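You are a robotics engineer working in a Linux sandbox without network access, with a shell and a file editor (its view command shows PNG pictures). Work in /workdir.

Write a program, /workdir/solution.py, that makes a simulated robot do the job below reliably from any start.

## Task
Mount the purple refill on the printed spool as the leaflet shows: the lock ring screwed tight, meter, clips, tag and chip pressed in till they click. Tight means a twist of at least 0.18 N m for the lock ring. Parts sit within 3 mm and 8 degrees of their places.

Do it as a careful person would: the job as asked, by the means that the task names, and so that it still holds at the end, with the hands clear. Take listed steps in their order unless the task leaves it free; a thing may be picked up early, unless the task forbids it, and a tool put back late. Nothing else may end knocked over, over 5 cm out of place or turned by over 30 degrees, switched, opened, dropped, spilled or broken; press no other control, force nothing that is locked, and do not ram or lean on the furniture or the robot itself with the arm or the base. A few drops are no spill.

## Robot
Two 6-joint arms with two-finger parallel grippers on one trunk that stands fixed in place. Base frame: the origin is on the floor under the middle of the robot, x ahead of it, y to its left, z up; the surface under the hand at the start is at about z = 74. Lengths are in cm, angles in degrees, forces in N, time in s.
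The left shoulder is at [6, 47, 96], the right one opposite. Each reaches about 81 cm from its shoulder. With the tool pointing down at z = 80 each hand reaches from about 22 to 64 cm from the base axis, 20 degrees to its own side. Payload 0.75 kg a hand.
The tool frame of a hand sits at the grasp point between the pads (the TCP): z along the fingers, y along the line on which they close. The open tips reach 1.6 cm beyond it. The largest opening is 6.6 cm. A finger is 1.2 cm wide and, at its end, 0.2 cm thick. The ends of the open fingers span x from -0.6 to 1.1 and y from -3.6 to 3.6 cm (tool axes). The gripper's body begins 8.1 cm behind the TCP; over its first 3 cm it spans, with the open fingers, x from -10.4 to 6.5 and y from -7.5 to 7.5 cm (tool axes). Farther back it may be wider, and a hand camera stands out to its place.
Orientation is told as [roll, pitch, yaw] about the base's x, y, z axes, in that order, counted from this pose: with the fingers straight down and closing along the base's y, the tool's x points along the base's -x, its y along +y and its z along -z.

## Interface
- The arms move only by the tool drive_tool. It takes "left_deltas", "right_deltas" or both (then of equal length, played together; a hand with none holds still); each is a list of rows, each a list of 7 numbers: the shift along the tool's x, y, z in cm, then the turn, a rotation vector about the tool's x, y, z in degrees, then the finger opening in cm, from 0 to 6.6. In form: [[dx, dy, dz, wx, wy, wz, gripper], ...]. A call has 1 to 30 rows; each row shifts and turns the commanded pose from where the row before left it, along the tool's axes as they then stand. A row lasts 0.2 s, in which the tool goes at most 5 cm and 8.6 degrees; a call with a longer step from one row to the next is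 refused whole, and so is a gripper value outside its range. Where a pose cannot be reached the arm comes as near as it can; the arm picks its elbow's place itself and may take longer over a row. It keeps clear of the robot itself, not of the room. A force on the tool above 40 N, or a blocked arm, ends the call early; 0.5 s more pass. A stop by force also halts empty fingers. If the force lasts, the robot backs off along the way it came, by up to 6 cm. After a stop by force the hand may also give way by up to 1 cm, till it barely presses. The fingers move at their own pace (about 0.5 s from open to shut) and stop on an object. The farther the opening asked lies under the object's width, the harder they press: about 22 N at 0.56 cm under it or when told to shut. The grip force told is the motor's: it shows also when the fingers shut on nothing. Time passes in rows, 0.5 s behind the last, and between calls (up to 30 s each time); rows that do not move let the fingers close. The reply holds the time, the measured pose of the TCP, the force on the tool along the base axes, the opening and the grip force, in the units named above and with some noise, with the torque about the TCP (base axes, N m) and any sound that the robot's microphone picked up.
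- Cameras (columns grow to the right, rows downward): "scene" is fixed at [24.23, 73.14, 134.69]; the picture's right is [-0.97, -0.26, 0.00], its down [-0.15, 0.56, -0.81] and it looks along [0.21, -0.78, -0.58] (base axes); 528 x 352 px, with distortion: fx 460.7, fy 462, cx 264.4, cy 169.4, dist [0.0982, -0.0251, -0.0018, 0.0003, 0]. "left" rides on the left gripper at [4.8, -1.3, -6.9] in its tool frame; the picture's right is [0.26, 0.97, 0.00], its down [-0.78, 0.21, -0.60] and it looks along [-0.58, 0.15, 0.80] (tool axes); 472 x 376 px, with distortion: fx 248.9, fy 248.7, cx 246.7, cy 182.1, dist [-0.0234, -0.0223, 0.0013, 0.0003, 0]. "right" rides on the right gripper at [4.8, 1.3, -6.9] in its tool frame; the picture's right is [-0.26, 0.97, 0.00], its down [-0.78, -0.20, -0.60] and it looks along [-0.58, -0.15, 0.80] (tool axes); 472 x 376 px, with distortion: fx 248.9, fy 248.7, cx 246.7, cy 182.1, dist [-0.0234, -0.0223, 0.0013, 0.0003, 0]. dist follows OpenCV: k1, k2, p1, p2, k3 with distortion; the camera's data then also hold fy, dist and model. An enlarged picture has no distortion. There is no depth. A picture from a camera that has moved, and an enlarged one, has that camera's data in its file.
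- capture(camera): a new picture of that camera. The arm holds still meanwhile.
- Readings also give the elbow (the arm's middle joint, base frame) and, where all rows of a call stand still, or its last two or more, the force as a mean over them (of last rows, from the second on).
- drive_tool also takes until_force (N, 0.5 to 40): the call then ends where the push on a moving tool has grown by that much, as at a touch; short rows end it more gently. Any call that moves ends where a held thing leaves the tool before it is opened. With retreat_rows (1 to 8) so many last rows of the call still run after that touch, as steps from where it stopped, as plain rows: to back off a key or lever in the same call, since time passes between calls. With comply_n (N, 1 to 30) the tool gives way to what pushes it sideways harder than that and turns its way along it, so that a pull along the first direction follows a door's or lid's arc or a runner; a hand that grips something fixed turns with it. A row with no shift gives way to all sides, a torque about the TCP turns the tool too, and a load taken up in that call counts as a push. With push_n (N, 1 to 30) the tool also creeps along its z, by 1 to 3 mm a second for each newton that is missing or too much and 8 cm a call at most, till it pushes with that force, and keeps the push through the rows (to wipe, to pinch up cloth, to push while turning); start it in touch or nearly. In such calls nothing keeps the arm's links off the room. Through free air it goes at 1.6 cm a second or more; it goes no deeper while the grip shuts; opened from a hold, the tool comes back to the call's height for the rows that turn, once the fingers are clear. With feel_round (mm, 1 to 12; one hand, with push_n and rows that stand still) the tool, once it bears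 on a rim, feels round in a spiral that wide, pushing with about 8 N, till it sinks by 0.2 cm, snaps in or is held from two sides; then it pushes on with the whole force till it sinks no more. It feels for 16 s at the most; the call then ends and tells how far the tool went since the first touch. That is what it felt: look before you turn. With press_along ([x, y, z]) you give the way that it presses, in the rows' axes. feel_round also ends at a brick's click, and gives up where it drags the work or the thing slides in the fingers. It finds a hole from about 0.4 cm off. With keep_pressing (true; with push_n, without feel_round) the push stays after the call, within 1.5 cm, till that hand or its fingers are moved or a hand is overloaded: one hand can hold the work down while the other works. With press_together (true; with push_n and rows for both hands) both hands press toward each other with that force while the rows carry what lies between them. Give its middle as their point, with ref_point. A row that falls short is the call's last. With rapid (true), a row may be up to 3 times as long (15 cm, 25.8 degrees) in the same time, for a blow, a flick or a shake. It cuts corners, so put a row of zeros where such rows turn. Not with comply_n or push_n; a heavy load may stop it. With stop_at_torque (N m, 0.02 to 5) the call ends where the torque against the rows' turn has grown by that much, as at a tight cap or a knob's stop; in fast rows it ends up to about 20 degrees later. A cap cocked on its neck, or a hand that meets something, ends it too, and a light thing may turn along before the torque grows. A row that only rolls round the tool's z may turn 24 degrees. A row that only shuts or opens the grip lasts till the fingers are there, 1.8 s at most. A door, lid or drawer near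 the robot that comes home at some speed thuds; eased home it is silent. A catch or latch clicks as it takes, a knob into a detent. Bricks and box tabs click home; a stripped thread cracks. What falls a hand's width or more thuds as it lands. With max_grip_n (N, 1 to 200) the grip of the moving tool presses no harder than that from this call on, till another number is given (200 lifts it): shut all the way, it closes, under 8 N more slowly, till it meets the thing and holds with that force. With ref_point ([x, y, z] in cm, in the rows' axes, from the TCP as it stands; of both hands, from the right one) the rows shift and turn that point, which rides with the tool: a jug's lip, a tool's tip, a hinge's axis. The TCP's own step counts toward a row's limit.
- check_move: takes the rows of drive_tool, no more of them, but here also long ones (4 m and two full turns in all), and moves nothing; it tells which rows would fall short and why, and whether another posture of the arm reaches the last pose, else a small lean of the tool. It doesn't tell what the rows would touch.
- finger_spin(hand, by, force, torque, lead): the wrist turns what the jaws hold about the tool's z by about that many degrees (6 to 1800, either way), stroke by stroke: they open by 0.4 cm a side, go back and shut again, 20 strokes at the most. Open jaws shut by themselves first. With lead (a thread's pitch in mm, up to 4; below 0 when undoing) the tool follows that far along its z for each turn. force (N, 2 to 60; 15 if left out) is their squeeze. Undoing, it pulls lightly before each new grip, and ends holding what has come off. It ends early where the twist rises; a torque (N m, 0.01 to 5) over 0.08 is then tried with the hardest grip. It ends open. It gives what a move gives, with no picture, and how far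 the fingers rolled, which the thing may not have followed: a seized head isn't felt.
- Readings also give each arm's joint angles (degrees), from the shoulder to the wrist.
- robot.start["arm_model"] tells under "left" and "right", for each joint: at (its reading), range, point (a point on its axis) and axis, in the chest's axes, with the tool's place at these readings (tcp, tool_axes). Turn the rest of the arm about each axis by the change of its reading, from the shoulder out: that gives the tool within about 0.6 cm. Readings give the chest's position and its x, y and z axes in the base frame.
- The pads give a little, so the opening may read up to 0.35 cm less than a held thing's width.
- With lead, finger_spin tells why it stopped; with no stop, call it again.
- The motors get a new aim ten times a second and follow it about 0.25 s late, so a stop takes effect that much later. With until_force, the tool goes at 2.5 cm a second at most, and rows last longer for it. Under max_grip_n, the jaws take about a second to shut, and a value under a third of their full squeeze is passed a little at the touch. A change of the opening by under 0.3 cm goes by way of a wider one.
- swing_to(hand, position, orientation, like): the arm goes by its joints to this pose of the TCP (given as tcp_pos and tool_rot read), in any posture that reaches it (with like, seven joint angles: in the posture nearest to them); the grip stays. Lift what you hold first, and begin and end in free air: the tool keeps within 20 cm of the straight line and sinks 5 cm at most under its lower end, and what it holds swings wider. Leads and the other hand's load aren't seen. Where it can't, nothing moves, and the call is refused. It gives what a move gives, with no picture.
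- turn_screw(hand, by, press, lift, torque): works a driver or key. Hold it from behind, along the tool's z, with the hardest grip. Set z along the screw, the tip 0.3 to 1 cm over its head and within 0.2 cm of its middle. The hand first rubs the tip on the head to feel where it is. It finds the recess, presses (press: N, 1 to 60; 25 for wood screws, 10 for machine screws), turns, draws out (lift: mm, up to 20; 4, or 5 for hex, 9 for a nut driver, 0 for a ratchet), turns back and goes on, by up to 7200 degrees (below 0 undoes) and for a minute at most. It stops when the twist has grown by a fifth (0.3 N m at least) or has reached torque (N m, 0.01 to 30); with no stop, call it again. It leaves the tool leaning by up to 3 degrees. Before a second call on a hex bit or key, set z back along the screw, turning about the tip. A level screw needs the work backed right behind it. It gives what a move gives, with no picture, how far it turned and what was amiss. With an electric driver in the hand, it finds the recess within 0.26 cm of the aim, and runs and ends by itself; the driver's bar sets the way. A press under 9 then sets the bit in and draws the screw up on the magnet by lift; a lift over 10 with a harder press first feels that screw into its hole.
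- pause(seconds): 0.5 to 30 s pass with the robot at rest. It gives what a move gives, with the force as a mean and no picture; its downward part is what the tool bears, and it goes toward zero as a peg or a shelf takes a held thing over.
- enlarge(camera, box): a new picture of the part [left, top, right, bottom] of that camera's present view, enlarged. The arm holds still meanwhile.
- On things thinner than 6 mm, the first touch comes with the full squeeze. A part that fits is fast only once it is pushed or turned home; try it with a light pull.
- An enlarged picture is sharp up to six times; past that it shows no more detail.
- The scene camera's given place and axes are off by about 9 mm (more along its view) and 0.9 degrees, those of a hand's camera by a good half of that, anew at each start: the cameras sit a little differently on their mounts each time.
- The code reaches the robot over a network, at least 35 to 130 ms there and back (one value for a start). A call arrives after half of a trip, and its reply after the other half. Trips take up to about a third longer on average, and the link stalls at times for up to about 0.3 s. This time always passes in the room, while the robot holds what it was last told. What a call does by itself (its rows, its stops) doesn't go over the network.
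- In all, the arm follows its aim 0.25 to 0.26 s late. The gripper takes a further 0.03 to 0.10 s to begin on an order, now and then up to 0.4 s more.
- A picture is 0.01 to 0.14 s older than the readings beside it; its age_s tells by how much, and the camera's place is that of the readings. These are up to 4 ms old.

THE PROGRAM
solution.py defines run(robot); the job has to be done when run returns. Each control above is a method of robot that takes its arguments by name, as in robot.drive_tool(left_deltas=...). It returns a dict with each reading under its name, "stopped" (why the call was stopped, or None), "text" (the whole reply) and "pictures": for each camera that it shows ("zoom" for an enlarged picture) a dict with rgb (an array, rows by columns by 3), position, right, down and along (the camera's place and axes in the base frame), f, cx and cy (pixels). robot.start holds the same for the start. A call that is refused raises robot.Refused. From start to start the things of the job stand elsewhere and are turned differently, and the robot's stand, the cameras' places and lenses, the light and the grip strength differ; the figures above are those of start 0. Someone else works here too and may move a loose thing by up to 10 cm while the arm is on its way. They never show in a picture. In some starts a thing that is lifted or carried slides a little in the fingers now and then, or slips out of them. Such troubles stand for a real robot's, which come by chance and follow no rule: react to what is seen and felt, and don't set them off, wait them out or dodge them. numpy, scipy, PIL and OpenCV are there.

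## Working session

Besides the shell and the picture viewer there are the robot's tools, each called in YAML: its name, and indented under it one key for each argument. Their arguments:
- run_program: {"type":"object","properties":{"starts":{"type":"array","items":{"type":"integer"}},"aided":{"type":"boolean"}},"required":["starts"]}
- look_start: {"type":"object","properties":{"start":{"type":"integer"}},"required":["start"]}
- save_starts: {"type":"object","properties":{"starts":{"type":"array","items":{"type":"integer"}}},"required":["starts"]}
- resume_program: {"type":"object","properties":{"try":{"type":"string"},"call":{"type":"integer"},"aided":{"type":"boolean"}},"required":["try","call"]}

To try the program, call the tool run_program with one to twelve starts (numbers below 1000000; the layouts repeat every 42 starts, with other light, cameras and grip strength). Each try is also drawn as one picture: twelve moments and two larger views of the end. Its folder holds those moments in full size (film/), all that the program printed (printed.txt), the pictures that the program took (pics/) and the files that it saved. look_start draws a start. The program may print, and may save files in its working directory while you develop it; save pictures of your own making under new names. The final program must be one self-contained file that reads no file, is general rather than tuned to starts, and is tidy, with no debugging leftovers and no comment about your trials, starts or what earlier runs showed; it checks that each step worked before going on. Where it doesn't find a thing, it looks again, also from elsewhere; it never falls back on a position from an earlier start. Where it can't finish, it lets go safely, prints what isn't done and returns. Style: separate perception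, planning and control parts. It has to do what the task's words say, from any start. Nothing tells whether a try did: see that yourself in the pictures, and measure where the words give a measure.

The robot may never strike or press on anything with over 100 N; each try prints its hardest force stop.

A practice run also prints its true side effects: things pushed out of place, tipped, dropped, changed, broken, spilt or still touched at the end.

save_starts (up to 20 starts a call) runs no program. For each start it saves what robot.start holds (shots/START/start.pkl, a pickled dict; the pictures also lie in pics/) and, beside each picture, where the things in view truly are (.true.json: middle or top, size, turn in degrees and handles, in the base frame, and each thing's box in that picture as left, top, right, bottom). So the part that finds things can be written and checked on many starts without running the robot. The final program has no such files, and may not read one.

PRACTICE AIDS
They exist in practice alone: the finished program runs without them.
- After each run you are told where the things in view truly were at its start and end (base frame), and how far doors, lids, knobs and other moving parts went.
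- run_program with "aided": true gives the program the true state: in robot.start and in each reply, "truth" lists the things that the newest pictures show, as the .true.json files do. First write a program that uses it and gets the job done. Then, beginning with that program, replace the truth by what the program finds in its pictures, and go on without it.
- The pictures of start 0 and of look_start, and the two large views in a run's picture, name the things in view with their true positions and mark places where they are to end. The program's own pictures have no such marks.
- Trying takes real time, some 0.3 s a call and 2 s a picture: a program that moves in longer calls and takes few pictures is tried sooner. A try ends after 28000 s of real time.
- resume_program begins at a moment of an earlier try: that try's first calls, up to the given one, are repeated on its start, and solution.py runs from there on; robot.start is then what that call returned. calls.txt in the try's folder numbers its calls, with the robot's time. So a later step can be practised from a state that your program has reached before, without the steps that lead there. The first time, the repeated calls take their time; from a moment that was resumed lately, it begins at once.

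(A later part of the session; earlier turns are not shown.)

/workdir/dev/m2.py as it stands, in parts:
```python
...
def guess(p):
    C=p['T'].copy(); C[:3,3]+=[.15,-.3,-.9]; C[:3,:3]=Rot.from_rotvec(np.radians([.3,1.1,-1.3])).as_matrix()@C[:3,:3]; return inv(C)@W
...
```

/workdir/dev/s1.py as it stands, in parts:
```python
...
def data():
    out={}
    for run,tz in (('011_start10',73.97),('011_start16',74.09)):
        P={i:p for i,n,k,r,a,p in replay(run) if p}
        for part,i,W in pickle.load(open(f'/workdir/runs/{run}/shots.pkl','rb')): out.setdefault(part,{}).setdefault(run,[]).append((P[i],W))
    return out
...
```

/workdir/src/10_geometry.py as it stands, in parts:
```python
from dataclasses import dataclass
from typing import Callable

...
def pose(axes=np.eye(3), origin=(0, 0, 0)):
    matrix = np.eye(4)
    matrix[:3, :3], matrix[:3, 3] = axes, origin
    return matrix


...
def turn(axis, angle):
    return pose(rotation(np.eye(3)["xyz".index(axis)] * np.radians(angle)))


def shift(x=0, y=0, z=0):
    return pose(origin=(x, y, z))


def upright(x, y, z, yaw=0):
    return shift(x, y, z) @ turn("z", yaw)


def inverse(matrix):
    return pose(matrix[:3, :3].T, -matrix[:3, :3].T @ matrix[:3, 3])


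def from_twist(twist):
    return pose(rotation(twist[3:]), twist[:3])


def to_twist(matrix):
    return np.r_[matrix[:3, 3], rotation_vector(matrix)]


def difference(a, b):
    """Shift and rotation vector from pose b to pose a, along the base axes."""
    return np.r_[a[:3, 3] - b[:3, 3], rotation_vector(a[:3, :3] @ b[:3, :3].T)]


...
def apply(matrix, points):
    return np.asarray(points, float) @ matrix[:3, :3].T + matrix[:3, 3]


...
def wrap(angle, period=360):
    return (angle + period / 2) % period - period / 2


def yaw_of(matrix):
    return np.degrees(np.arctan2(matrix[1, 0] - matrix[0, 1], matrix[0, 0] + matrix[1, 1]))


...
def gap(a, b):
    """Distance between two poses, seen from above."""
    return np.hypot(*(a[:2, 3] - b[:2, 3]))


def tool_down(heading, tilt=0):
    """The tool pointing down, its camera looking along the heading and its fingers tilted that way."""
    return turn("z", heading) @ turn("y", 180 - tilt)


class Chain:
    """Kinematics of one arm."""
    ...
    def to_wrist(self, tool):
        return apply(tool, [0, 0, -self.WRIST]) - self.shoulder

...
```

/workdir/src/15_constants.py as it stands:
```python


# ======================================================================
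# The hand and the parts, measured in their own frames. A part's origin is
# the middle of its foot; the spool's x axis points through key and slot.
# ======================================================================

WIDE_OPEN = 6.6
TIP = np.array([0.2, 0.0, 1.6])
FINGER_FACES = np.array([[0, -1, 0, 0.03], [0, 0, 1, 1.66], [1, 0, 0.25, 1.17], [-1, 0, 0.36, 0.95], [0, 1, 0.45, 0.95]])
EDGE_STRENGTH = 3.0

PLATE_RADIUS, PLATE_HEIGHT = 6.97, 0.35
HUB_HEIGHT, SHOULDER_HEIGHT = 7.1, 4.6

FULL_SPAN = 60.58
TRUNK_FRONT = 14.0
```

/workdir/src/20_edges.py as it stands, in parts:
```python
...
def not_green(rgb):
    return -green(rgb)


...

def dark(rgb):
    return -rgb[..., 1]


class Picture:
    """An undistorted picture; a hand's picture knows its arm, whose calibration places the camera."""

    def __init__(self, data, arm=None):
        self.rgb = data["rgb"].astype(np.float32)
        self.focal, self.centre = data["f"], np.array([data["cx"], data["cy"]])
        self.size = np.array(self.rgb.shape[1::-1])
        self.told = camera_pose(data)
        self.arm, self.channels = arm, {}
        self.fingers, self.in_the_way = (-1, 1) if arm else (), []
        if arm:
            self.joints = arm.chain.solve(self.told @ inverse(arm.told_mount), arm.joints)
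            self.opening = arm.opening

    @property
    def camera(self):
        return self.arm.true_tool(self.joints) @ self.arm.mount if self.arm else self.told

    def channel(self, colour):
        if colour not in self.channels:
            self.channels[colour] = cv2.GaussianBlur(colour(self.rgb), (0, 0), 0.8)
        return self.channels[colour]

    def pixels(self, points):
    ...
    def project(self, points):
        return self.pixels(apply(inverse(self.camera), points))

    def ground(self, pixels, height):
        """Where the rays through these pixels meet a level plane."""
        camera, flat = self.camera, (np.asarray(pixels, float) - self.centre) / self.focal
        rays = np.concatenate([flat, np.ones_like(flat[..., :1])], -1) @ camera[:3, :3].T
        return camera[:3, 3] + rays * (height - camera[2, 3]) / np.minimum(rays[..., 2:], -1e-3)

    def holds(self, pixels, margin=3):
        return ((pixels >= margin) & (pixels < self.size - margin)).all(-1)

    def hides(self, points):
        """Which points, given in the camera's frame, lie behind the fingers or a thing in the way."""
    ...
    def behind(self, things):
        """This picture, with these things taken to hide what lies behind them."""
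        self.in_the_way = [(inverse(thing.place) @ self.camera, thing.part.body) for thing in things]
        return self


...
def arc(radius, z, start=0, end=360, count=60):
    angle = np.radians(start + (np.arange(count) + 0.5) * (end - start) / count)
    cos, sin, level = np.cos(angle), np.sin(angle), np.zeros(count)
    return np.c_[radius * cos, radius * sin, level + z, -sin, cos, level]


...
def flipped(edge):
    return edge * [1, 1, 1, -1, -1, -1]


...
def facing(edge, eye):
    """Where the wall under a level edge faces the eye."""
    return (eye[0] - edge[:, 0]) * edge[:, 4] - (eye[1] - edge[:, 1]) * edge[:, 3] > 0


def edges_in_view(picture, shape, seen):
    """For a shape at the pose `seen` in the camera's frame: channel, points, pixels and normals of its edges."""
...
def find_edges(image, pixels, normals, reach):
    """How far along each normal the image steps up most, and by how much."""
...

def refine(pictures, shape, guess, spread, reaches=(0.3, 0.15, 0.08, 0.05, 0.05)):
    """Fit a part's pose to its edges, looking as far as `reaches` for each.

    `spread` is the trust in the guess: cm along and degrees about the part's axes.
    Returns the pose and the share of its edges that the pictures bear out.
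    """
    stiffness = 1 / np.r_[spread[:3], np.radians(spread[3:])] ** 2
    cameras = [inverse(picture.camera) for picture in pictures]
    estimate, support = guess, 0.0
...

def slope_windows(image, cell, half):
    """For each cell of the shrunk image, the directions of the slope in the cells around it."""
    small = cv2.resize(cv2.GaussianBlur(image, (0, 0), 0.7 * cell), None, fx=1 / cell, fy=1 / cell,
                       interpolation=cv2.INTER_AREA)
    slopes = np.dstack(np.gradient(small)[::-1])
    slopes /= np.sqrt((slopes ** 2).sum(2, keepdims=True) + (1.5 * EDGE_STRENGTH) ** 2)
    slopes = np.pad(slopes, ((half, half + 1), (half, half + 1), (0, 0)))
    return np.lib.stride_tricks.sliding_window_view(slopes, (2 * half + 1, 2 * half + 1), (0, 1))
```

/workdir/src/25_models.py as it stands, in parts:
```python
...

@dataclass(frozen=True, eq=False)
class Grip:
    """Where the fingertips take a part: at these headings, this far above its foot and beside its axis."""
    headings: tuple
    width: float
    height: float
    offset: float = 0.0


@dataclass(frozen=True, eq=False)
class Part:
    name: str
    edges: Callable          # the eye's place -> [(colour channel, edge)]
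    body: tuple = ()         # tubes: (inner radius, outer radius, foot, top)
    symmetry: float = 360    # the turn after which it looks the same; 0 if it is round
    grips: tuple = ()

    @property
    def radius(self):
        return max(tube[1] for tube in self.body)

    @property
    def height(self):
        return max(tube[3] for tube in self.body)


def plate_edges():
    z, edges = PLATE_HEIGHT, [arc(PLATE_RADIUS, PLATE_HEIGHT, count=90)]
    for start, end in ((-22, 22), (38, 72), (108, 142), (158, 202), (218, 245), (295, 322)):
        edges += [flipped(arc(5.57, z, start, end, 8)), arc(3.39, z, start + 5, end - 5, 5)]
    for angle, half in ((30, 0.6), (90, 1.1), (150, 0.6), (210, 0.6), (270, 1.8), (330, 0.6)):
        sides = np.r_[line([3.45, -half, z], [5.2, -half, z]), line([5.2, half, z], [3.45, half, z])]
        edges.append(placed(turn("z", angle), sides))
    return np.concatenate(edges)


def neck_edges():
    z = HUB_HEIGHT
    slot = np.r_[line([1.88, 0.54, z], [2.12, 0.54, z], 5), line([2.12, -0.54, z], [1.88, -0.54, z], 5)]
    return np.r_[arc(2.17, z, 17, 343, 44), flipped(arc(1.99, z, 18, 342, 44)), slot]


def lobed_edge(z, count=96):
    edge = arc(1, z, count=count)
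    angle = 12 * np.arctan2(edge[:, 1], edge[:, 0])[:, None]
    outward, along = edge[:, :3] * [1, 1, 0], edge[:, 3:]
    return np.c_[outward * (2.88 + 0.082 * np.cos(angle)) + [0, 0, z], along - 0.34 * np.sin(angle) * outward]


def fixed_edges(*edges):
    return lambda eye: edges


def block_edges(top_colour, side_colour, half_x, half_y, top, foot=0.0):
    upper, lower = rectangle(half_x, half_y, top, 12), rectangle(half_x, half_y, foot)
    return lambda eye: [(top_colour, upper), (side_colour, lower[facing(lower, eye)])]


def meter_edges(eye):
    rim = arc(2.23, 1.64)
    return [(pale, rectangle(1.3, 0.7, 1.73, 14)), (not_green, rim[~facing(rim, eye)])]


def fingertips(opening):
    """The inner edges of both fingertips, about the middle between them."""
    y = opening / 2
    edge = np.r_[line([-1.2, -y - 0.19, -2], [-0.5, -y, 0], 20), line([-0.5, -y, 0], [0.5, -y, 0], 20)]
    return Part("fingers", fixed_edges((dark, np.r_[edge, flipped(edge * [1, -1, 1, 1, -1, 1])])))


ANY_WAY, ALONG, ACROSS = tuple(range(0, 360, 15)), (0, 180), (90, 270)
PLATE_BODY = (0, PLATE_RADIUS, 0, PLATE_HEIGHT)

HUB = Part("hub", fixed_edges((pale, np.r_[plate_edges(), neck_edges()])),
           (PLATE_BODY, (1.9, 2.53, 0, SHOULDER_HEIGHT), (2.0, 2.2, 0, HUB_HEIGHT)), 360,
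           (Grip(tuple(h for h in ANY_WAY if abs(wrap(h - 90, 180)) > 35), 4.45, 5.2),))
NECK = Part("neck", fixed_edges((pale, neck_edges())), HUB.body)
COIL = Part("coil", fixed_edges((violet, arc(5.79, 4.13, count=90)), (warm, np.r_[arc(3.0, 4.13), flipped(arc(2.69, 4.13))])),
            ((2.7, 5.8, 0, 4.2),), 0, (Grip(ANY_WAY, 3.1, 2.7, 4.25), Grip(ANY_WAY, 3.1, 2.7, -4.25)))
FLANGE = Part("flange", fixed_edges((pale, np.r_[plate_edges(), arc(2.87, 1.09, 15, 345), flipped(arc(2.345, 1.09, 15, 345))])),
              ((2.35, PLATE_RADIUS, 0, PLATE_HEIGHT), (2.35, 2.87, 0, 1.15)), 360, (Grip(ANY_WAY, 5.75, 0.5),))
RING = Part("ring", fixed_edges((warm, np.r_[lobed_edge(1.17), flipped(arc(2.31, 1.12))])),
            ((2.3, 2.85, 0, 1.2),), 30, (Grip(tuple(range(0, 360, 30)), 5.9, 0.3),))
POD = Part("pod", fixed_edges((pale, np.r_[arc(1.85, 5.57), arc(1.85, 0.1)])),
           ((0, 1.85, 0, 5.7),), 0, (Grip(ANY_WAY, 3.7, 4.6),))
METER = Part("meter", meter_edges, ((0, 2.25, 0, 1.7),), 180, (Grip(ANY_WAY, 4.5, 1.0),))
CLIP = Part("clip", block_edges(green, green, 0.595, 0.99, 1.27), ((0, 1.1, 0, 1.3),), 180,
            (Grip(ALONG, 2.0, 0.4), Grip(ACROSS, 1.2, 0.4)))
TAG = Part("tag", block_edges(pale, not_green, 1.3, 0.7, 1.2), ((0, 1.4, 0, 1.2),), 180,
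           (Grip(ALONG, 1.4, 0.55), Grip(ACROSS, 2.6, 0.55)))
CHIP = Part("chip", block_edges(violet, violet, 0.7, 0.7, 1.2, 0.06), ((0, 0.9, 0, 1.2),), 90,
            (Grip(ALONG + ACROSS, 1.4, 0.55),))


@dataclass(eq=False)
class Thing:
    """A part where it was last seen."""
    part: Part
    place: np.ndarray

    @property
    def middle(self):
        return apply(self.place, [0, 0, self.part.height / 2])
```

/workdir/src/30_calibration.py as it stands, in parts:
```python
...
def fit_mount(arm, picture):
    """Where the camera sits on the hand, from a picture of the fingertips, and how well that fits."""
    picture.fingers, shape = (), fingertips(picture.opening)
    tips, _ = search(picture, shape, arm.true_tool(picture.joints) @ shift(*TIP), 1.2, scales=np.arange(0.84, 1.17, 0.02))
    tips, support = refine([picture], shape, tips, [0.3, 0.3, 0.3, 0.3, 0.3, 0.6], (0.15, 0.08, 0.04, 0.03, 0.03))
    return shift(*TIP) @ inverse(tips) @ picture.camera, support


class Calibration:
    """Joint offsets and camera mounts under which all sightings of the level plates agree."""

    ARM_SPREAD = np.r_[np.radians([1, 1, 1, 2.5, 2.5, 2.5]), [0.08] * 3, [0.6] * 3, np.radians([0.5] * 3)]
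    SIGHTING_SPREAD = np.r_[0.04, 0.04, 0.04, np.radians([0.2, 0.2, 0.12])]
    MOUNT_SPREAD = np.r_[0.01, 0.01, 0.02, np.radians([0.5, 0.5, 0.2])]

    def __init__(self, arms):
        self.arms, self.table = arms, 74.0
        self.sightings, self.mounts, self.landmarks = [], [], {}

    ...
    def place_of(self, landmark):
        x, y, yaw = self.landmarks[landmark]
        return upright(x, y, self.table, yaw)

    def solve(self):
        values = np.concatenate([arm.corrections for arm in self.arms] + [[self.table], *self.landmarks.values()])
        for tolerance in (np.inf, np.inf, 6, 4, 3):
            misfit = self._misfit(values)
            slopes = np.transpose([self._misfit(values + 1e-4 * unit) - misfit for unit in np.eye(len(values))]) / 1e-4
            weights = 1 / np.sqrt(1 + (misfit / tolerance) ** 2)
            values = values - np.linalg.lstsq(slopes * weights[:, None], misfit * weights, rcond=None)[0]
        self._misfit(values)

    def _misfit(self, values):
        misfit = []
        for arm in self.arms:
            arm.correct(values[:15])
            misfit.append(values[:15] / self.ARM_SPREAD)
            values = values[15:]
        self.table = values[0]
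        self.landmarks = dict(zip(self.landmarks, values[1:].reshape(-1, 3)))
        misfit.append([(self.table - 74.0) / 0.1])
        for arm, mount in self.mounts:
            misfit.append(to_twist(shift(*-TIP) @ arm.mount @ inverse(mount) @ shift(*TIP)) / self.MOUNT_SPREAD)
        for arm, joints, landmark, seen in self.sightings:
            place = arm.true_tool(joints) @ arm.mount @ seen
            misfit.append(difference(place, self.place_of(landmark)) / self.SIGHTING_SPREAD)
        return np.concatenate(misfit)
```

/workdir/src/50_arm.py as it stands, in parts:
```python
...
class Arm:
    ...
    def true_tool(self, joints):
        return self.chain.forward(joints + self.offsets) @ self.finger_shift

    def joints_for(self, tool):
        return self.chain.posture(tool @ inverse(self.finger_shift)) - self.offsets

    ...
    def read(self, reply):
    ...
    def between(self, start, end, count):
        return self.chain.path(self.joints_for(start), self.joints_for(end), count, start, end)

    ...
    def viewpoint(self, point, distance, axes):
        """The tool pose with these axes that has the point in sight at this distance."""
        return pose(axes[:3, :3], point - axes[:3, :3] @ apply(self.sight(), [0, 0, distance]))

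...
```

```bash
cd /workdir && cp -r src /tmp/src_old && cp dev/dev.py /tmp/dev_old.py && cat > src/00_head.py <<'E'
"""Mounts a filament refill on a printed spool.

The order is the leaflet's: hub, coil, flange, lock ring, desiccant pod, meter,
two clips, tag and chip. The parts are found by their colours and then placed
exactly by fitting their edges to enlarged pictures of the hand cameras. The
two spool plates first serve as targets for calibrating both arms.
"""
E
python - <<'E'
import re
p='/workdir/src/20_edges.py'; s=open(p).read()
s=s.replace('''def dark(rgb):
    return -rgb[..., 1]
''','''def dark(rgb):
    return -rgb[..., 1]


def black(rgb):
    return dark(rgb) + not_green(rgb)
''')
a=s.index('class Picture:'); b=s.index('    def channel(')
s=s[:a]+'''class Picture:
    """An undistorted picture from a hand's camera, which the arm's calibration places."""

    def __init__(self, data, arm):
        self.rgb = data["rgb"].astype(np.float32)
        self.focal, self.centre = data["f"], np.array([data["cx"], data["cy"]])
        self.size = np.array(self.rgb.shape[1::-1])
        self.arm, self.joints, self.opening = arm, arm.joints, arm.opening
        self.fingers, self.in_the_way, self.channels = (-1, 1), [], {}

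    @property
    def camera(self):
        return self.arm.true_tool(self.joints) @ self.arm.mount

'''+s[b:]
a=s.index('def refine('); b=s.index('def slope_windows')
s=s[:a]+'''@dataclass
class Fit:
    place: np.ndarray
    support: float           # the share of the edges in view that the picture bears out
    coverage: float          # the share of the edges that are in view


def coverage(picture, shape, place):
    seen = inverse(picture.camera) @ place
    total = sum(len(edge) for _, edge in shape.edges(inverse(seen)[:3, 3]))
    return sum(len(points) for _, points, _, _ in edges_in_view(picture, shape, seen)) / total


def refine(picture, shape, guess, spread, reaches=(0.3, 0.15, 0.08, 0.05, 0.05)):
    """Fit a shape's pose to its edges, looking as far as `reaches` for each.

    `spread` is the doubt about the guess: cm along and degrees about the shape's axes.
    """
    stiffness = 1 / np.r_[spread[:3], np.radians(spread[3:])] ** 2
    camera, estimate, support = inverse(picture.camera), guess, 0.0
    for reach in reaches:
        rows, misses, scales, total = [], [], [], 0
        seen = camera @ estimate
        for colour, points, pixels, normals in edges_in_view(picture, shape, seen):
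            inside = apply(seen, points)
            span = max(2.0, reach * picture.focal / inside[:, 2].mean())
            miss, strength = find_edges(picture.channel(colour), pixels, normals, span)
            pull = np.c_[normals, -(normals * inside[:, :2]).sum(1) / inside[:, 2]] @ seen[:3, :3]
            pull *= picture.focal / inside[:, 2:]
            found = strength > EDGE_STRENGTH
            rows.append(np.c_[pull, np.cross(points, pull)][found])
            misses.append(miss[found])
            scales.append(np.full(found.sum(), max(0.5, span / 5)))
            total += len(points)
        if total < 8:
            return Fit(guess, 0.0, 0.0)
        rows, misses, scales = map(np.concatenate, (rows, misses, scales))
        drift, step = to_twist(inverse(guess) @ estimate), np.zeros(6)
        for _ in range(6):
            weights = 0.1 / (scales ** 2 + (misses - rows @ step) ** 2)
            step = np.linalg.solve(rows.T * weights @ rows + np.diag(stiffness),
                                   rows.T * weights @ misses - stiffness * drift)
        estimate = estimate @ from_twist(step)
        support = (np.abs(misses - rows @ step) < 2.5 * scales).sum() / total
    return Fit(estimate, support, coverage(picture, shape, estimate))


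def search(picture, shape, guess, reach, turns=(np.eye(4),), scales=(1,)):
    """Of these turns and distances, the pose within `reach` across the view whose edges lie best on the picture's."""
    camera = picture.camera
    start = inverse(camera) @ guess
    cell = max(2.0, reach * picture.focal / start[2, 3] / 22)
    half = int(reach * picture.focal / start[2, 3] / cell) + 1
    windows, best, most = {}, guess, 0.0
    for turned in turns:
        for scale in scales:
            seen = pose(start[:3, :3], start[:3, 3] * scale) @ turned
            score = np.zeros((2 * half + 1, 2 * half + 1))
            for colour, _, pixels, normals in edges_in_view(picture, shape, seen):
                if colour not in windows:
                    windows[colour] = slope_windows(picture.channel(colour), cell, half)
                column, row = np.round((pixels + 0.5) / cell - 0.5).astype(int).T
                score += np.einsum("ncij,nc->ij", windows[colour][row, column], normals.astype(np.float32))
            if score.max() > most:
                row, column = np.unravel_index(score.argmax(), score.shape)
                seen[:2, 3] += np.array([column - half, row - half]) * cell * seen[2, 3] / picture.focal
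                best, most = camera @ seen, score.max()
    return best


'''+s[b:]
open(p,'w').write(s)

p='/workdir/src/25_models.py'; s=open(p).read()
a=s.index('@dataclass(frozen=True, eq=False)\nclass Grip'); b=s.index('    @property\n    def radius')
s=s[:a]+'''@dataclass(frozen=True, eq=False)
class Grip:
    """Where the fingertips take a part: at these headings, this far above its foot and beside its axis."""
    headings: tuple
    width: float
    height: float
    offset: float = 0.0
    steepest: float = 55


@dataclass(frozen=True, eq=False)
class Mark:
    """Seen from above at this height, one circle is richer in a colour than another, by this contrast at least."""
    colour: Callable
    height: float
    rich: float
    poor: float
    contrast: float


@dataclass(frozen=True, eq=False)
class Part:
    name: str
    edges: Callable          # the eye's place -> [(colour channel, edge)]
    body: tuple = ()         # tubes: (inner radius, outer radius, foot, top)
    symmetry: int = 360      # the turn after which it looks the same; 0 if it is round
    mark: Mark = None
    grips: tuple = ()

'''+s[b:]
s=s.replace("(not_green, rim[~facing(rim, eye)])","(black, rim[~facing(rim, eye)])").replace("rim = arc(2.23, 1.64)","rim = arc(2.23, 1.64, count=80)")
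a=s.index('ANY_WAY, ALONG')
s=s[:a]+'''ANY_WAY, ALONG, ACROSS = tuple(range(0, 360, 15)), (0, 180), (90, 270)
PLATE_MARK = Mark(pale, PLATE_HEIGHT, 6.3, 7.7, 0.2)

HUB = Part("hub", fixed_edges((pale, np.r_[plate_edges(), neck_edges()])),
           ((0, PLATE_RADIUS, 0, PLATE_HEIGHT), (1.9, 2.53, 0, SHOULDER_HEIGHT), (2.0, 2.2, 0, HUB_HEIGHT)),
           360, PLATE_MARK, (Grip(tuple(h for h in ANY_WAY if abs(wrap(h - 90, 180)) > 35), 4.45, 5.4),))
COIL = Part("coil", fixed_edges((violet, arc(5.79, 4.13, count=90)),
                                (warm, np.r_[arc(3.0, 4.13), flipped(arc(2.69, 4.13))])),
            ((2.7, 5.8, 0, 4.2),), 0, Mark(violet, 4.13, 4.3, 2.0, 0.45),
            (Grip(ANY_WAY, 3.1, 2.7, 4.25, 33), Grip(ANY_WAY, 3.1, 2.7, -4.25, 33)))
FLANGE = Part("flange", fixed_edges((pale, np.r_[plate_edges(), arc(2.87, 1.09, 15, 345),
                                                 flipped(arc(2.345, 1.09, 15, 345))])),
              ((2.35, PLATE_RADIUS, 0, PLATE_HEIGHT), (2.35, 2.87, 0, 1.15)),
              360, PLATE_MARK, (Grip(tuple(h for h in ANY_WAY if abs(wrap(h, 180)) > 35), 5.75, 0.5),))
RING = Part("lock ring", fixed_edges((warm, np.r_[lobed_edge(1.17), flipped(arc(2.31, 1.12))])),
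            ((2.3, 2.85, 0, 1.2),), 30, Mark(warm, 1.15, 2.6, 1.0, 0.4), (Grip(ANY_WAY[::2], 5.9, 0.4),))
POD = Part("pod", fixed_edges((pale, np.r_[arc(1.85, 5.57), arc(1.85, 0.1)])),
           ((0, 1.85, 0, 5.7),), 0, Mark(pale, 5.6, 1.2, 2.5, 0.35), (Grip(ANY_WAY, 3.7, 4.6),))
METER = Part("meter", meter_edges, ((0, 2.25, 0, 1.7),), 180, Mark(pale, 1.7, 0.45, 1.85, 0.4),
             (Grip(ANY_WAY, 4.5, 1.0),))
CLIP = Part("clip", block_edges(green, green, 0.595, 0.99, 1.27), ((0, 1.1, 0, 1.3),), 180,
            Mark(green, 1.2, 0.45, 2.0, 0.21), (Grip(ALONG, 2.0, 0.5), Grip(ACROSS, 1.2, 0.5)))
TAG = Part("tag", block_edges(pale, not_green, 1.3, 0.7, 1.2), ((0, 1.4, 0, 1.2),), 180,
           Mark(pale, 1.2, 0.45, 2.0, 0.45), (Grip(ALONG, 1.4, 0.6), Grip(ACROSS, 2.6, 0.6)))
CHIP = Part("chip", block_edges(violet, violet, 0.7, 0.7, 1.2, 0.06), ((0, 0.9, 0, 1.2),), 90,
            Mark(violet, 1.2, 0.35, 2.0, 0.35), (Grip(ALONG + ACROSS, 1.4, 0.6),))
LOOK_ALIKE = {HUB: FLANGE, FLANGE: HUB, METER: TAG, TAG: METER}


@dataclass(frozen=True, eq=False)
class Seat:
    """Where a part belongs on another. It meets that one `entry` over the seat and is let go `end` over it."""
    part: Part
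    base: Part
    origin: tuple
    entry: float
    end: float = 0.0
    clicks: bool = False

    def poses(self):
        return [upright(*self.origin, yaw) for yaw in range(0, 360, self.part.symmetry or 15)]


SEATS = (
    Seat(COIL, HUB, (0, 0, PLATE_HEIGHT), 6.75, 4.1),
    Seat(FLANGE, HUB, (0, 0, SHOULDER_HEIGHT), 2.5, -0.1),
    Seat(RING, HUB, (0, 0, 5.85), 1.25, 0.7),
    Seat(POD, HUB, (0, 0, 0.4), 6.7, 2.4),
    Seat(METER, FLANGE, (0, 0, 1.65), 0.85, clicks=True),
    Seat(CLIP, FLANGE, (6.29, 0, 0.39), 0.53, clicks=True),
    Seat(CLIP, FLANGE, (-6.29, 0, 0.39), 0.53, clicks=True),
    Seat(TAG, FLANGE, (0, -4.57, 0.42), 0.4, clicks=True),
    Seat(CHIP, FLANGE, (0, 4.59, 0.42), 0.4, clicks=True),
)


@dataclass(eq=False)
class Thing:
    """A part where it was last seen, and how far over the table its foot is."""
    part: Part
    place: np.ndarray = None
    level: float = 0.0

    @property
    def middle(self):
        return apply(self.place, [0, 0, self.part.height / 2])
'''
open(p,'w').write(s)

p='/workdir/src/30_calibration.py'; s=open(p).read()
a=s.index('    picture.fingers, shape'); b=s.index('class Calibration')
s=s[:a]+'''    picture.fingers, shape = (), fingertips(picture.opening)
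    tips = search(picture, shape, arm.tool @ shift(*TIP), 1.2, scales=np.arange(0.84, 1.17, 0.02))
    fit = refine(picture, shape, tips, [0.3, 0.3, 0.3, 0.3, 0.3, 0.6], (0.15, 0.08, 0.04, 0.03, 0.03))
    return shift(*TIP) @ inverse(fit.place) @ picture.camera, fit.support


'''+s[b:]
s=s.replace('''    def solve(self):''','''    def error_of(self, sighting):
        arm, joints, landmark, seen = sighting
        return difference(arm.true_tool(joints) @ arm.mount @ seen, self.place_of(landmark)) / self.SIGHTING_SPREAD

    def is_sound(self, arm):
        """Whether this arm has sightings enough, and nearly all of them agree."""
        agree = [np.abs(self.error_of(sighting)).max() < 6 for sighting in self.sightings if sighting[0] is arm]
        return sum(agree) >= max(5, 0.75 * len(agree)) and any(owner is arm for owner, _ in self.mounts)

    def solve(self):''')
s=s.replace('''        for arm, joints, landmark, seen in self.sightings:
            place = arm.true_tool(joints) @ arm.mount @ seen
            misfit.append(difference(place, self.place_of(landmark)) / self.SIGHTING_SPREAD)
        return np.concatenate(misfit)''','''        return np.concatenate(misfit + [self.error_of(sighting) for sighting in self.sightings])''')
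s=s.replace("self.arms, self.table = arms, 74.0","self.arms, self.table = arms, TABLE").replace("(self.table - 74.0)","(self.table - TABLE)")
open(p,'w').write(s)

p='/workdir/src/15_constants.py'; s=open(p).read()
s=s.replace("TRUNK_FRONT = 14.0","TABLE, TRUNK_FRONT = 74.0, 14.0\nNEAREST_LEAFLET, LEAFLET_SLOPE = 57.0, 0.36")
open(p,'w').write(s)
p='/workdir/src/10_geometry.py'; s=open(p).read()
s=s.replace("from dataclasses import dataclass","\nfrom dataclasses import dataclass",1)
open(p,'w').write(s)
E
cat > src/27_finding.py <<'E'


# ======================================================================
# Perception: finding the parts and the mat.
# ======================================================================

CELL = 0.25
GRID = np.dstack(np.meshgrid(np.arange(14, 78, CELL), np.arange(-42, 64, CELL), indexing="ij"))


def from_above(picture, height):
    """The picture's logarithmic colours laid out on the grid at this height, and which cells it shows."""
    points = apply(inverse(picture.camera), np.dstack([GRID, np.full(GRID.shape[:2], height)]))
    pixels = picture.pixels(points)
    colours = np.log(cv2.GaussianBlur(picture.rgb, (0, 0), 0.8) + 10)
    laid = cv2.remap(colours, pixels.astype(np.float32), None, cv2.INTER_LINEAR, borderMode=cv2.BORDER_REPLICATE)
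    return cv2.GaussianBlur(laid, (0, 0), 0.8), picture.holds(pixels)


def on_circle(image, radius):
    """For each cell, the values on a circle round it, sorted."""
    steps = np.round(arc(radius / CELL, 0, count=12)[:, :2]).astype(int)
    return np.sort([np.roll(image, step, (0, 1)) for step in steps], 0)


def spots_of(picture, mark, foot):
    """The points that show this mark on a part with its foot at this height, the clearest first."""
    laid, shown = from_above(picture, foot + mark.height)
    image = mark.colour(laid)
    contrast = np.where(shown, on_circle(image, mark.rich)[3] - on_circle(image, mark.poor)[10], 0)
    peaks = (contrast > mark.contrast) & (contrast == cv2.dilate(contrast, np.ones((13, 13))))
    points = np.c_[GRID[peaks], np.full(peaks.sum(), foot + mark.height)][np.argsort(-contrast[peaks])]
    return points[~picture.hides(apply(inverse(picture.camera), points))]


def mat_in(picture, table):
    """The cells in which the picture shows the green of the mat."""
    laid, shown = from_above(picture, table)
    return shown & (laid[..., 1] - np.maximum(laid[..., 0], laid[..., 2]) > 0.15)


def whole_mat(cells):
    """The convex patch round the largest piece of these cells."""
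    cells = cv2.morphologyEx(cells.astype(np.uint8), cv2.MORPH_OPEN, np.ones((3, 3)))
    outlines = cv2.findContours(cells, cv2.RETR_EXTERNAL, cv2.CHAIN_APPROX_SIMPLE)[0]
    return cv2.fillConvexPoly(np.zeros_like(cells), cv2.convexHull(max(outlines, key=cv2.contourArea)), 1)


def doubt(part, across, height, lean, yaw):
    """How far a fit may move a part from its guess; a round part keeps its yaw."""
    return [across, across, height, lean, lean, yaw if part.symmetry else 0.01]


def yaw_turns(part, swing, step=5):
    swing = min(swing, part.symmetry / 2) // step * step
    return [turn("z", yaw) for yaw in np.arange(-swing, swing + 1, step)]


def stood_up(picture, part, place, foot):
    """The upright pose with its foot at this height that shows in the picture where this one does."""
    top = picture.ground(picture.project(apply(place, [0, 0, part.mark.height])), foot + part.mark.height)
    return upright(*top[:2], foot, yaw_of(place))


def find_upright(picture, part, guess, foot, reach, swing):
    """Fit a part that stands at a known height, within this distance and yaw of the guess."""
    place = upright(*guess[:2, 3], foot, yaw_of(guess))
    scales = (0.92, 0.96, 1, 1.04, 1.08) if reach > 2 else (1,)
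    place = stood_up(picture, part, search(picture, part, place, reach, yaw_turns(part, swing), scales), foot)
    place = stood_up(picture, part, search(picture, part, place, 0.3, yaw_turns(part, 4, 2)), foot)
    return refine(picture, part, place, doubt(part, 0.5, 0.2, 0.5, 5))


def find_free(picture, part, guess, reach, swing):
    """Fit a part whose height and lean are in doubt as well."""
    place = search(picture, part, guess, reach, yaw_turns(part, swing))
    place = search(picture, part, place, reach, yaw_turns(part, 6, 3), np.arange(0.88, 1.13, 0.03))
    return refine(picture, part, place, doubt(part, 1, 1, 5, 5))
E
cat > src/40_planning.py <<'E'


# ======================================================================
# Planning: where the spool is put together, which hand takes a part how,
# from where it looks, and on what way it goes.
# ======================================================================

def hand_points(opening, camera):
    """Points on the outside of the hand, in the tool's frame: (fingers, body and camera)."""
    fingers = [[x, side * (opening / 2 + y), TIP[2] - back]
               for back in (0, 0.8, 1.6, 2.5, 3.5, 5, 7) for side in (-1, 1)
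               for x, y in ((-0.3 - 0.35 * back, 0.1 * back), (0.7 + 0.23 * back, 0.15 + 0.36 * back),
                            (-0.3 - 0.1 * back, 0.15 + 0.36 * back), (0.7 + 0.23 * back, 0))]
    body = [[x, y, -8.1] for x in np.linspace(-10.4, 6.5, 7) for y in np.linspace(-7.5, 7.5, 6)]
    body += [[x, y, z] for x in (-10.4, 6.5) for y in (-7.5, 0, 7.5) for z in (-11, -16)]
    lens = apply(camera, [[x, y, z] for x in (-2, 0, 2) for y in (-2, 2) for z in (0, -2.3)])
    return np.array(fingers), np.r_[body, lens]


def moved_points(poses, points):
    return np.einsum("nij,mj->nmi", poses[:, :3, :3], points) + poses[:, None, :3, 3]


def strain(arm, tools):
    """How awkward these tool poses are for the arm: 0 for easy, infinite for out of reach."""
    wrist = tools[:, :3, 3] - Chain.WRIST * tools[:, :3, 2] - arm.chain.shoulder
    span = np.linalg.norm(wrist, axis=1)
    azimuth = np.arctan2(wrist[:, 1], wrist[:, 0])
    slope = np.arcsin(wrist[:, 2] / span) - np.arccos(np.clip(span / FULL_SPAN, 0, 1))
    forearm = np.c_[np.cos(slope) * np.cos(azimuth), np.cos(slope) * np.sin(azimuth), np.sin(slope)]
    hinge = np.cross(forearm, tools[:, :3, 2])
    hinge /= np.linalg.norm(hinge, axis=1)[:, None]
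    bend = np.degrees(np.arccos((forearm * tools[:, :3, 2]).sum(1)))
    roll = np.degrees(np.arccos(np.clip((hinge * tools[:, :3, 1]).sum(1), -1, 1)))
    level = hinge[:, 1] * np.cos(azimuth) - hinge[:, 0] * np.sin(azimuth)
    possible = (span < FULL_SPAN - 1.6) & (span > 22) & (bend > 14) & (bend < 116) & (roll < 160) & (level > 0.2)
    cost = (np.maximum(span - 52, 0) / 4) ** 2 + (roll / 150) ** 4 + (np.maximum(32 - bend, 0) / 8) ** 2
    return np.where(possible, cost, np.inf)


def drawn_in(arm, tool):
    """The tool pose, drawn level toward the shoulder if the arm is too short for it."""
    wrist = arm.chain.to_wrist(tool)
    share = np.sqrt((FULL_SPAN - 1.5) ** 2 - wrist[2] ** 2) / np.hypot(*wrist[:2])
    return shift(*wrist[:2] * min(share - 1, 0)) @ tool


def outward(arm, point):
    """The heading from the shoulder to a point."""
    return np.degrees(np.arctan2(*(point - arm.chain.shoulder)[1::-1]))


class Layout:
    """What is known of the table: the parts, the spool made of them, the mat, and the leaflet behind it."""

    def __init__(self):
        self.table = TABLE
        self.hub = Thing(HUB)
        self.spool, self.loose = [self.hub], [Thing(seat.part) for seat in SEATS]
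        self.site, self.shunned = None, []
        self.spots, self.room = np.zeros((0, 2)), np.zeros(0)
        self.far_edge = [0], [NEAREST_LEAFLET]

    @property
    def things(self):
        return [thing for thing in self.spool + self.loose if thing.place is not None]

    def mounted(self, *parts):
        """The last of these parts that went on the spool."""
        return [thing for thing in self.spool if thing.part in parts][-1]

    def move(self, thing, place):
        """Note a thing's place; all that is on the spool moves together."""
        if thing in self.spool and thing.place is not None:
            change = place @ inverse(thing.place)
            for other in self.spool:
                other.place = change @ other.place
        thing.place = place

    def set_mat(self, cells):
        mat = whole_mat(cells)
        room = cv2.distanceTransform(mat, cv2.DIST_L2, 5)[::4, ::4] * CELL
        self.spots, self.room = GRID[::4, ::4][room > 0], room[room > 0]
        columns = np.flatnonzero(mat.any(0))[16:-16]
        self.far_edge = GRID[0, columns, 1], (GRID[..., 0] * mat).max(0)[columns]

    def clearance(self, points, without=()):
        """The distance from each point to the nearest part, the leaflet or the robot's trunk."""
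        x, y, z = np.moveaxis(points, -1, 0)
        distance = np.minimum(x - TRUNK_FRONT, np.interp(y, *self.far_edge) + LEAFLET_SLOPE * (z - self.table) - x)
        for thing in self.things:
            if thing not in without:
                local = apply(inverse(thing.place), points)
                radius = np.hypot(local[..., 0], local[..., 1])
                for _, outer, foot, top in thing.part.body:
                    beyond = np.maximum(local[..., 2] - top, foot - local[..., 2])
                    distance = np.minimum(distance, np.maximum(radius - outer, beyond))
        return distance

    def crowding(self, arm, tools, opening, held=None):
        """How near the hand comes to things at these poses: 0 for well clear, infinite for touching."""
        fingers, body = (moved_points(tools, points) for points in hand_points(opening, arm.mount))
        room = np.minimum(self.clearance(body).min(1), body[..., 2].min(1) - self.table) - 0.5
        room = np.minimum(room, 4 * self.clearance(fingers, [held]).min(1))
        cost = np.where(room > 0.2, (np.maximum(2 - room, 0)) ** 2, np.inf)
        for owner, tool, penalty in self.shunned:
            if owner is arm:
                cost[np.abs((tools - tool) * [5, 5, 5, 1]).max((1, 2)) < 1] += penalty
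        return cost

    def free_spots(self, thing):
        """Spots on the mat where this thing can be set down, and how much room there is to spare."""
        room = self.room + 1
        for other in self.things:
            if other is not thing:
                room = np.minimum(room, np.hypot(*(self.spots - other.place[:2, 3]).T) - other.part.radius)
        if thing is not self.hub and self.site is not None:
            room = np.minimum(room, np.hypot(*(self.spots - self.site).T) - PLATE_RADIUS - 1.5)
        spare = room - thing.part.radius
        return self.spots[spare > 1.2], spare[spare > 1.2]

    def in_the_way(self, site):
        return [thing for thing in self.loose
                if np.hypot(*(thing.place[:2, 3] - site)) < PLATE_RADIUS + thing.part.radius + 1.5]


def choose_site(layout, arms):
    """Where the spool is best put together: in easy reach, with little to clear away or to pass from hand to hand."""
    sites = np.r_[[layout.hub.place[:2, 3]], layout.spots[layout.room > PLATE_RADIUS + 0.3]]
    reaches = np.array([np.hypot(*(sites - arm.chain.shoulder[:2]).T) for arm in arms])
    cost = (np.maximum(reaches.min(0) - 46, 0) / 5) ** 2 + 100 * (reaches.min(0) > 55)
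    cost += (np.maximum(37 - sites[:, 0], 0) / 2) ** 2 + 2 * (np.arange(len(sites)) > 0)
    cost += np.maximum(sites[:, 0] + 10 - np.interp(sites[:, 1], *layout.far_edge), 0) ** 2
    for thing in layout.loose:
        radius = thing.part.radius
        apart = np.hypot(*(sites - thing.place[:2, 3]).T) - PLATE_RADIUS - radius
        cost += np.where(apart < 1.5, 1.5 + 0.2 * radius ** 2, 0.3 * np.maximum(3.5 - apart, 0))
        takers = np.array([np.hypot(*(thing.middle - arm.chain.shoulder)[:2]) < 63 for arm in arms])
        cost += ~((reaches < 60) & takers[:, None]).any(0) * (0.5 + 0.2 * radius)
    return sites[cost.argmin()]


def opening_for(grip):
    return min(grip.width + 1.3, WIDE_OPEN)


def grasp_pose(part, grip, heading, tilt):
    """The tool's pose in the part's frame; a tilted finger keeps its lower corner at the grip's height."""
    forward = min(part.height - grip.height, 1.2) / 2 * np.tan(np.radians(tilt))
    tips = shift(forward, grip.offset, grip.height + 0.5 * abs(np.sin(np.radians(tilt))))
    return turn("z", heading) @ tips @ tool_down(0, tilt) @ shift(*-TIP)


@dataclass
class Transfer:
    """One hand's way of taking a thing and bringing it to a place."""
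    arm: "Arm"
    grip: Grip
    grasp: np.ndarray
    goal: np.ndarray
    final: bool = True


class Planner:
    """Weighs all grasps of one thing, for both hands."""

    TILTS = (0, 10, -10, 18, -18, 26, -26, 33, -33, 40, 47, 54)
    RELAY_COST = 5.0

    def __init__(self, layout, arms, thing):
        self.layout, self.arms, self.thing = layout, arms, thing
        choices = [(grip, heading, tilt) for grip in thing.part.grips for heading in grip.headings
                   for tilt in self.TILTS if abs(tilt) <= grip.steepest]
        self.grips = [grip for grip, _, _ in choices]
        self.tilts = np.array([tilt for _, _, tilt in choices])
        self.slant = (self.tilts / 18) ** 2 + 0.3 * (self.tilts < 0)
        self.grasps = np.array([grasp_pose(thing.part, *choice) for choice in choices])
        self.picking = {arm: self.cost(arm, thing.place) + self.slant for arm in arms}

    def reaching(self, arm, place, rise=4):
        tools = place @ self.grasps
        return np.maximum(strain(arm, tools), 0.5 * strain(arm, shift(z=rise) @ tools))

    def cost(self, arm, place, rise=4):
        cost = self.reaching(arm, place, rise)
        for grip in self.thing.part.grips:
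            chosen = np.isfinite(cost) & [other is grip for other in self.grips]
            if chosen.any():
                cost[chosen] += self.layout.crowding(arm, place @ self.grasps[chosen], opening_for(grip), self.thing)
        return cost

    def plan(self, goals, rise, steepest):
        """The next transfer toward one of the goals: straight there, or to a spot where it is taken anew."""
        best, least, onward = None, np.inf, {}
        for arm in self.arms:
            costs = np.array([self.cost(arm, goal, rise) for goal in goals])
            onward[arm] = np.where(np.abs(self.tilts) <= steepest, costs.min(0) + self.slant, np.inf)
            total = self.picking[arm] + onward[arm]
            k = total.argmin()
            if total[k] < least:
                best, least = Transfer(arm, self.grips[k], self.grasps[k], goals[costs[:, k].argmin()]), total[k]
        if least > self.RELAY_COST:
            relay, cost = self.relay(onward)
            if cost + self.RELAY_COST < least:
                return relay
        return best

    def relay(self, onward):
        """The best transfer to a free spot from which the hands go on at these costs, and the cost of it all."""
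        spots, spare = self.layout.free_spots(self.thing)
        symmetry = self.thing.part.symmetry
        places = [(upright(*spot, self.layout.table, yaw), np.maximum(3 - room, 0))
                  for spot, room in zip(spots, spare) if not (spot % (2 if len(spots) < 600 else 3)).any()
                  for yaw in range(0, symmetry or 1, 90 if symmetry > 180 else 30)]

        def both_legs(place, narrow, weigh):
            costs = {arm: weigh(arm, place) for arm in self.arms}
            arm = min(self.arms, key=lambda arm: (self.picking[arm] + costs[arm]).min())
            first = self.picking[arm] + costs[arm]
            second = min((onward[other] + costs[other] + self.slant).min() for other in self.arms)
            k = first.argmin()
            cost = first[k] + second + narrow + gap(place, self.thing.place) / 30
            return Transfer(arm, self.grips[k], self.grasps[k], place, False), cost

        places.sort(key=lambda entry: both_legs(*entry, self.reaching)[1])
        options = [both_legs(*entry, self.cost) for entry in places[:60]]
        return min([(None, np.inf)] + options, key=lambda option: option[1])


def view_of(layout, arm, tool, thing):
    """The share of a thing's edges that the hand's camera would see from this tool pose."""
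    picture = Picture(arm.lens, arm)
    picture.joints = arm.joints_for(tool)
    return coverage(picture.behind([other for other in layout.things if other is not thing]), thing.part, thing.place)


def choose_view(layout, arm, thing, heading=None):
    """A tool pose from which the camera sees a thing well, looking along about this heading; None if there is none."""
    ahead = outward(arm, thing.middle)
    heading = ahead if heading is None else heading
    options = [(side, tilt, extra) for side in (heading, heading + 45, heading - 45, ahead)
               for tilt in (0, 10, 20, 30, 40) for extra in (0, 4, 9)]
    tools = np.array([arm.viewpoint(thing.middle, 15 + thing.part.radius + extra, tool_down(side, tilt))
                      for side, tilt, extra in options])
    cost = strain(arm, tools) + layout.crowding(arm, shift(z=-1.5) @ tools, arm.grip)
    cost += [abs(wrap(side - heading)) / 90 + (tilt / 20) ** 2 + extra / 9 for side, tilt, extra in options]
    for k in np.argsort(cost)[:20]:
        cost[k] -= 100 + 6 * view_of(layout, arm, tools[k], thing) if np.isfinite(cost[k]) else 0
    return tools[cost.argmin()] if np.isfinite(cost.min()) else None


def choose_peek(layout, arm, hover, held, base):
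    """A tool pose beside the hovering one from which the camera sees the base past the held thing."""
    hold, place = inverse(arm.tool) @ held.place, held.place
    tools = np.array([shift(*step[:2]) @ hover for step in np.r_[arc(5, 0, count=8), arc(9, 0, count=12)]])
    cost = strain(arm, tools) / 20 + layout.crowding(arm, tools, arm.opening, held)
    for k in np.flatnonzero(np.isfinite(cost)):
        held.place = tools[k] @ hold
        cost[k] += gap(tools[k], arm.tool) / 200 - view_of(layout, arm, tools[k], base)
    held.place = place
    return tools[cost.argmin()] if np.isfinite(cost.min()) else hover


def way(layout, arm, goal, held=None):
    """Tool poses that lead to the goal with hand and load clear of things. A load is kept as low as can be."""
    start, count = arm.tool, 24
    points = np.concatenate(hand_points(max(arm.opening, arm.grip), arm.mount))
    lowest = min(start[2, 3], goal[2, 3])
    if held:
        radius = held.part.radius
        foot = np.concatenate([arc(share * radius, 0, count=16)[:, :3] for share in (0.1, 0.6, 1)])
        points = np.r_[points, apply(inverse(start) @ held.place, foot)]
    elif gap(start, goal) > 8:
        lowest = max(lowest, layout.table + HUB_HEIGHT + 4)
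    line, levels = arm.between(start, goal, count), lowest + np.arange(16)
    paths = np.array([[drawn_in(arm, shift(z=level - tool[2, 3]) @ tool) for tool in line] for level in levels])
    swept = moved_points(paths.reshape(-1, 4, 4), points)
    room = np.minimum(layout.clearance(swept, [held]).min(1), swept[..., 2].min(1) - layout.table)
    needed = np.minimum(room, 1.4).reshape(len(levels), -1).round(1).argmax(0)
    splits = [(needed[:k + 1].max(), k, needed[k:].max()) for k in range(count + 1)]
    first, k, second = min(splits, key=lambda split: split[0] * split[1] + split[2] * (count - split[1]))
    stops = [paths[first, 0], paths[second, -1]]
    if held and abs(first - second) > 2:
        stops[1:1] = paths[first, k], paths[second, k]
    else:
        stops = [paths[needed.max(), 0], paths[needed.max(), -1]]
    if not held and min(start[2, 3], goal[2, 3]) > levels[needed.max()] - 0.1:
        return [goal]
    return stops + [goal]
E
```

```text
(no output)
```

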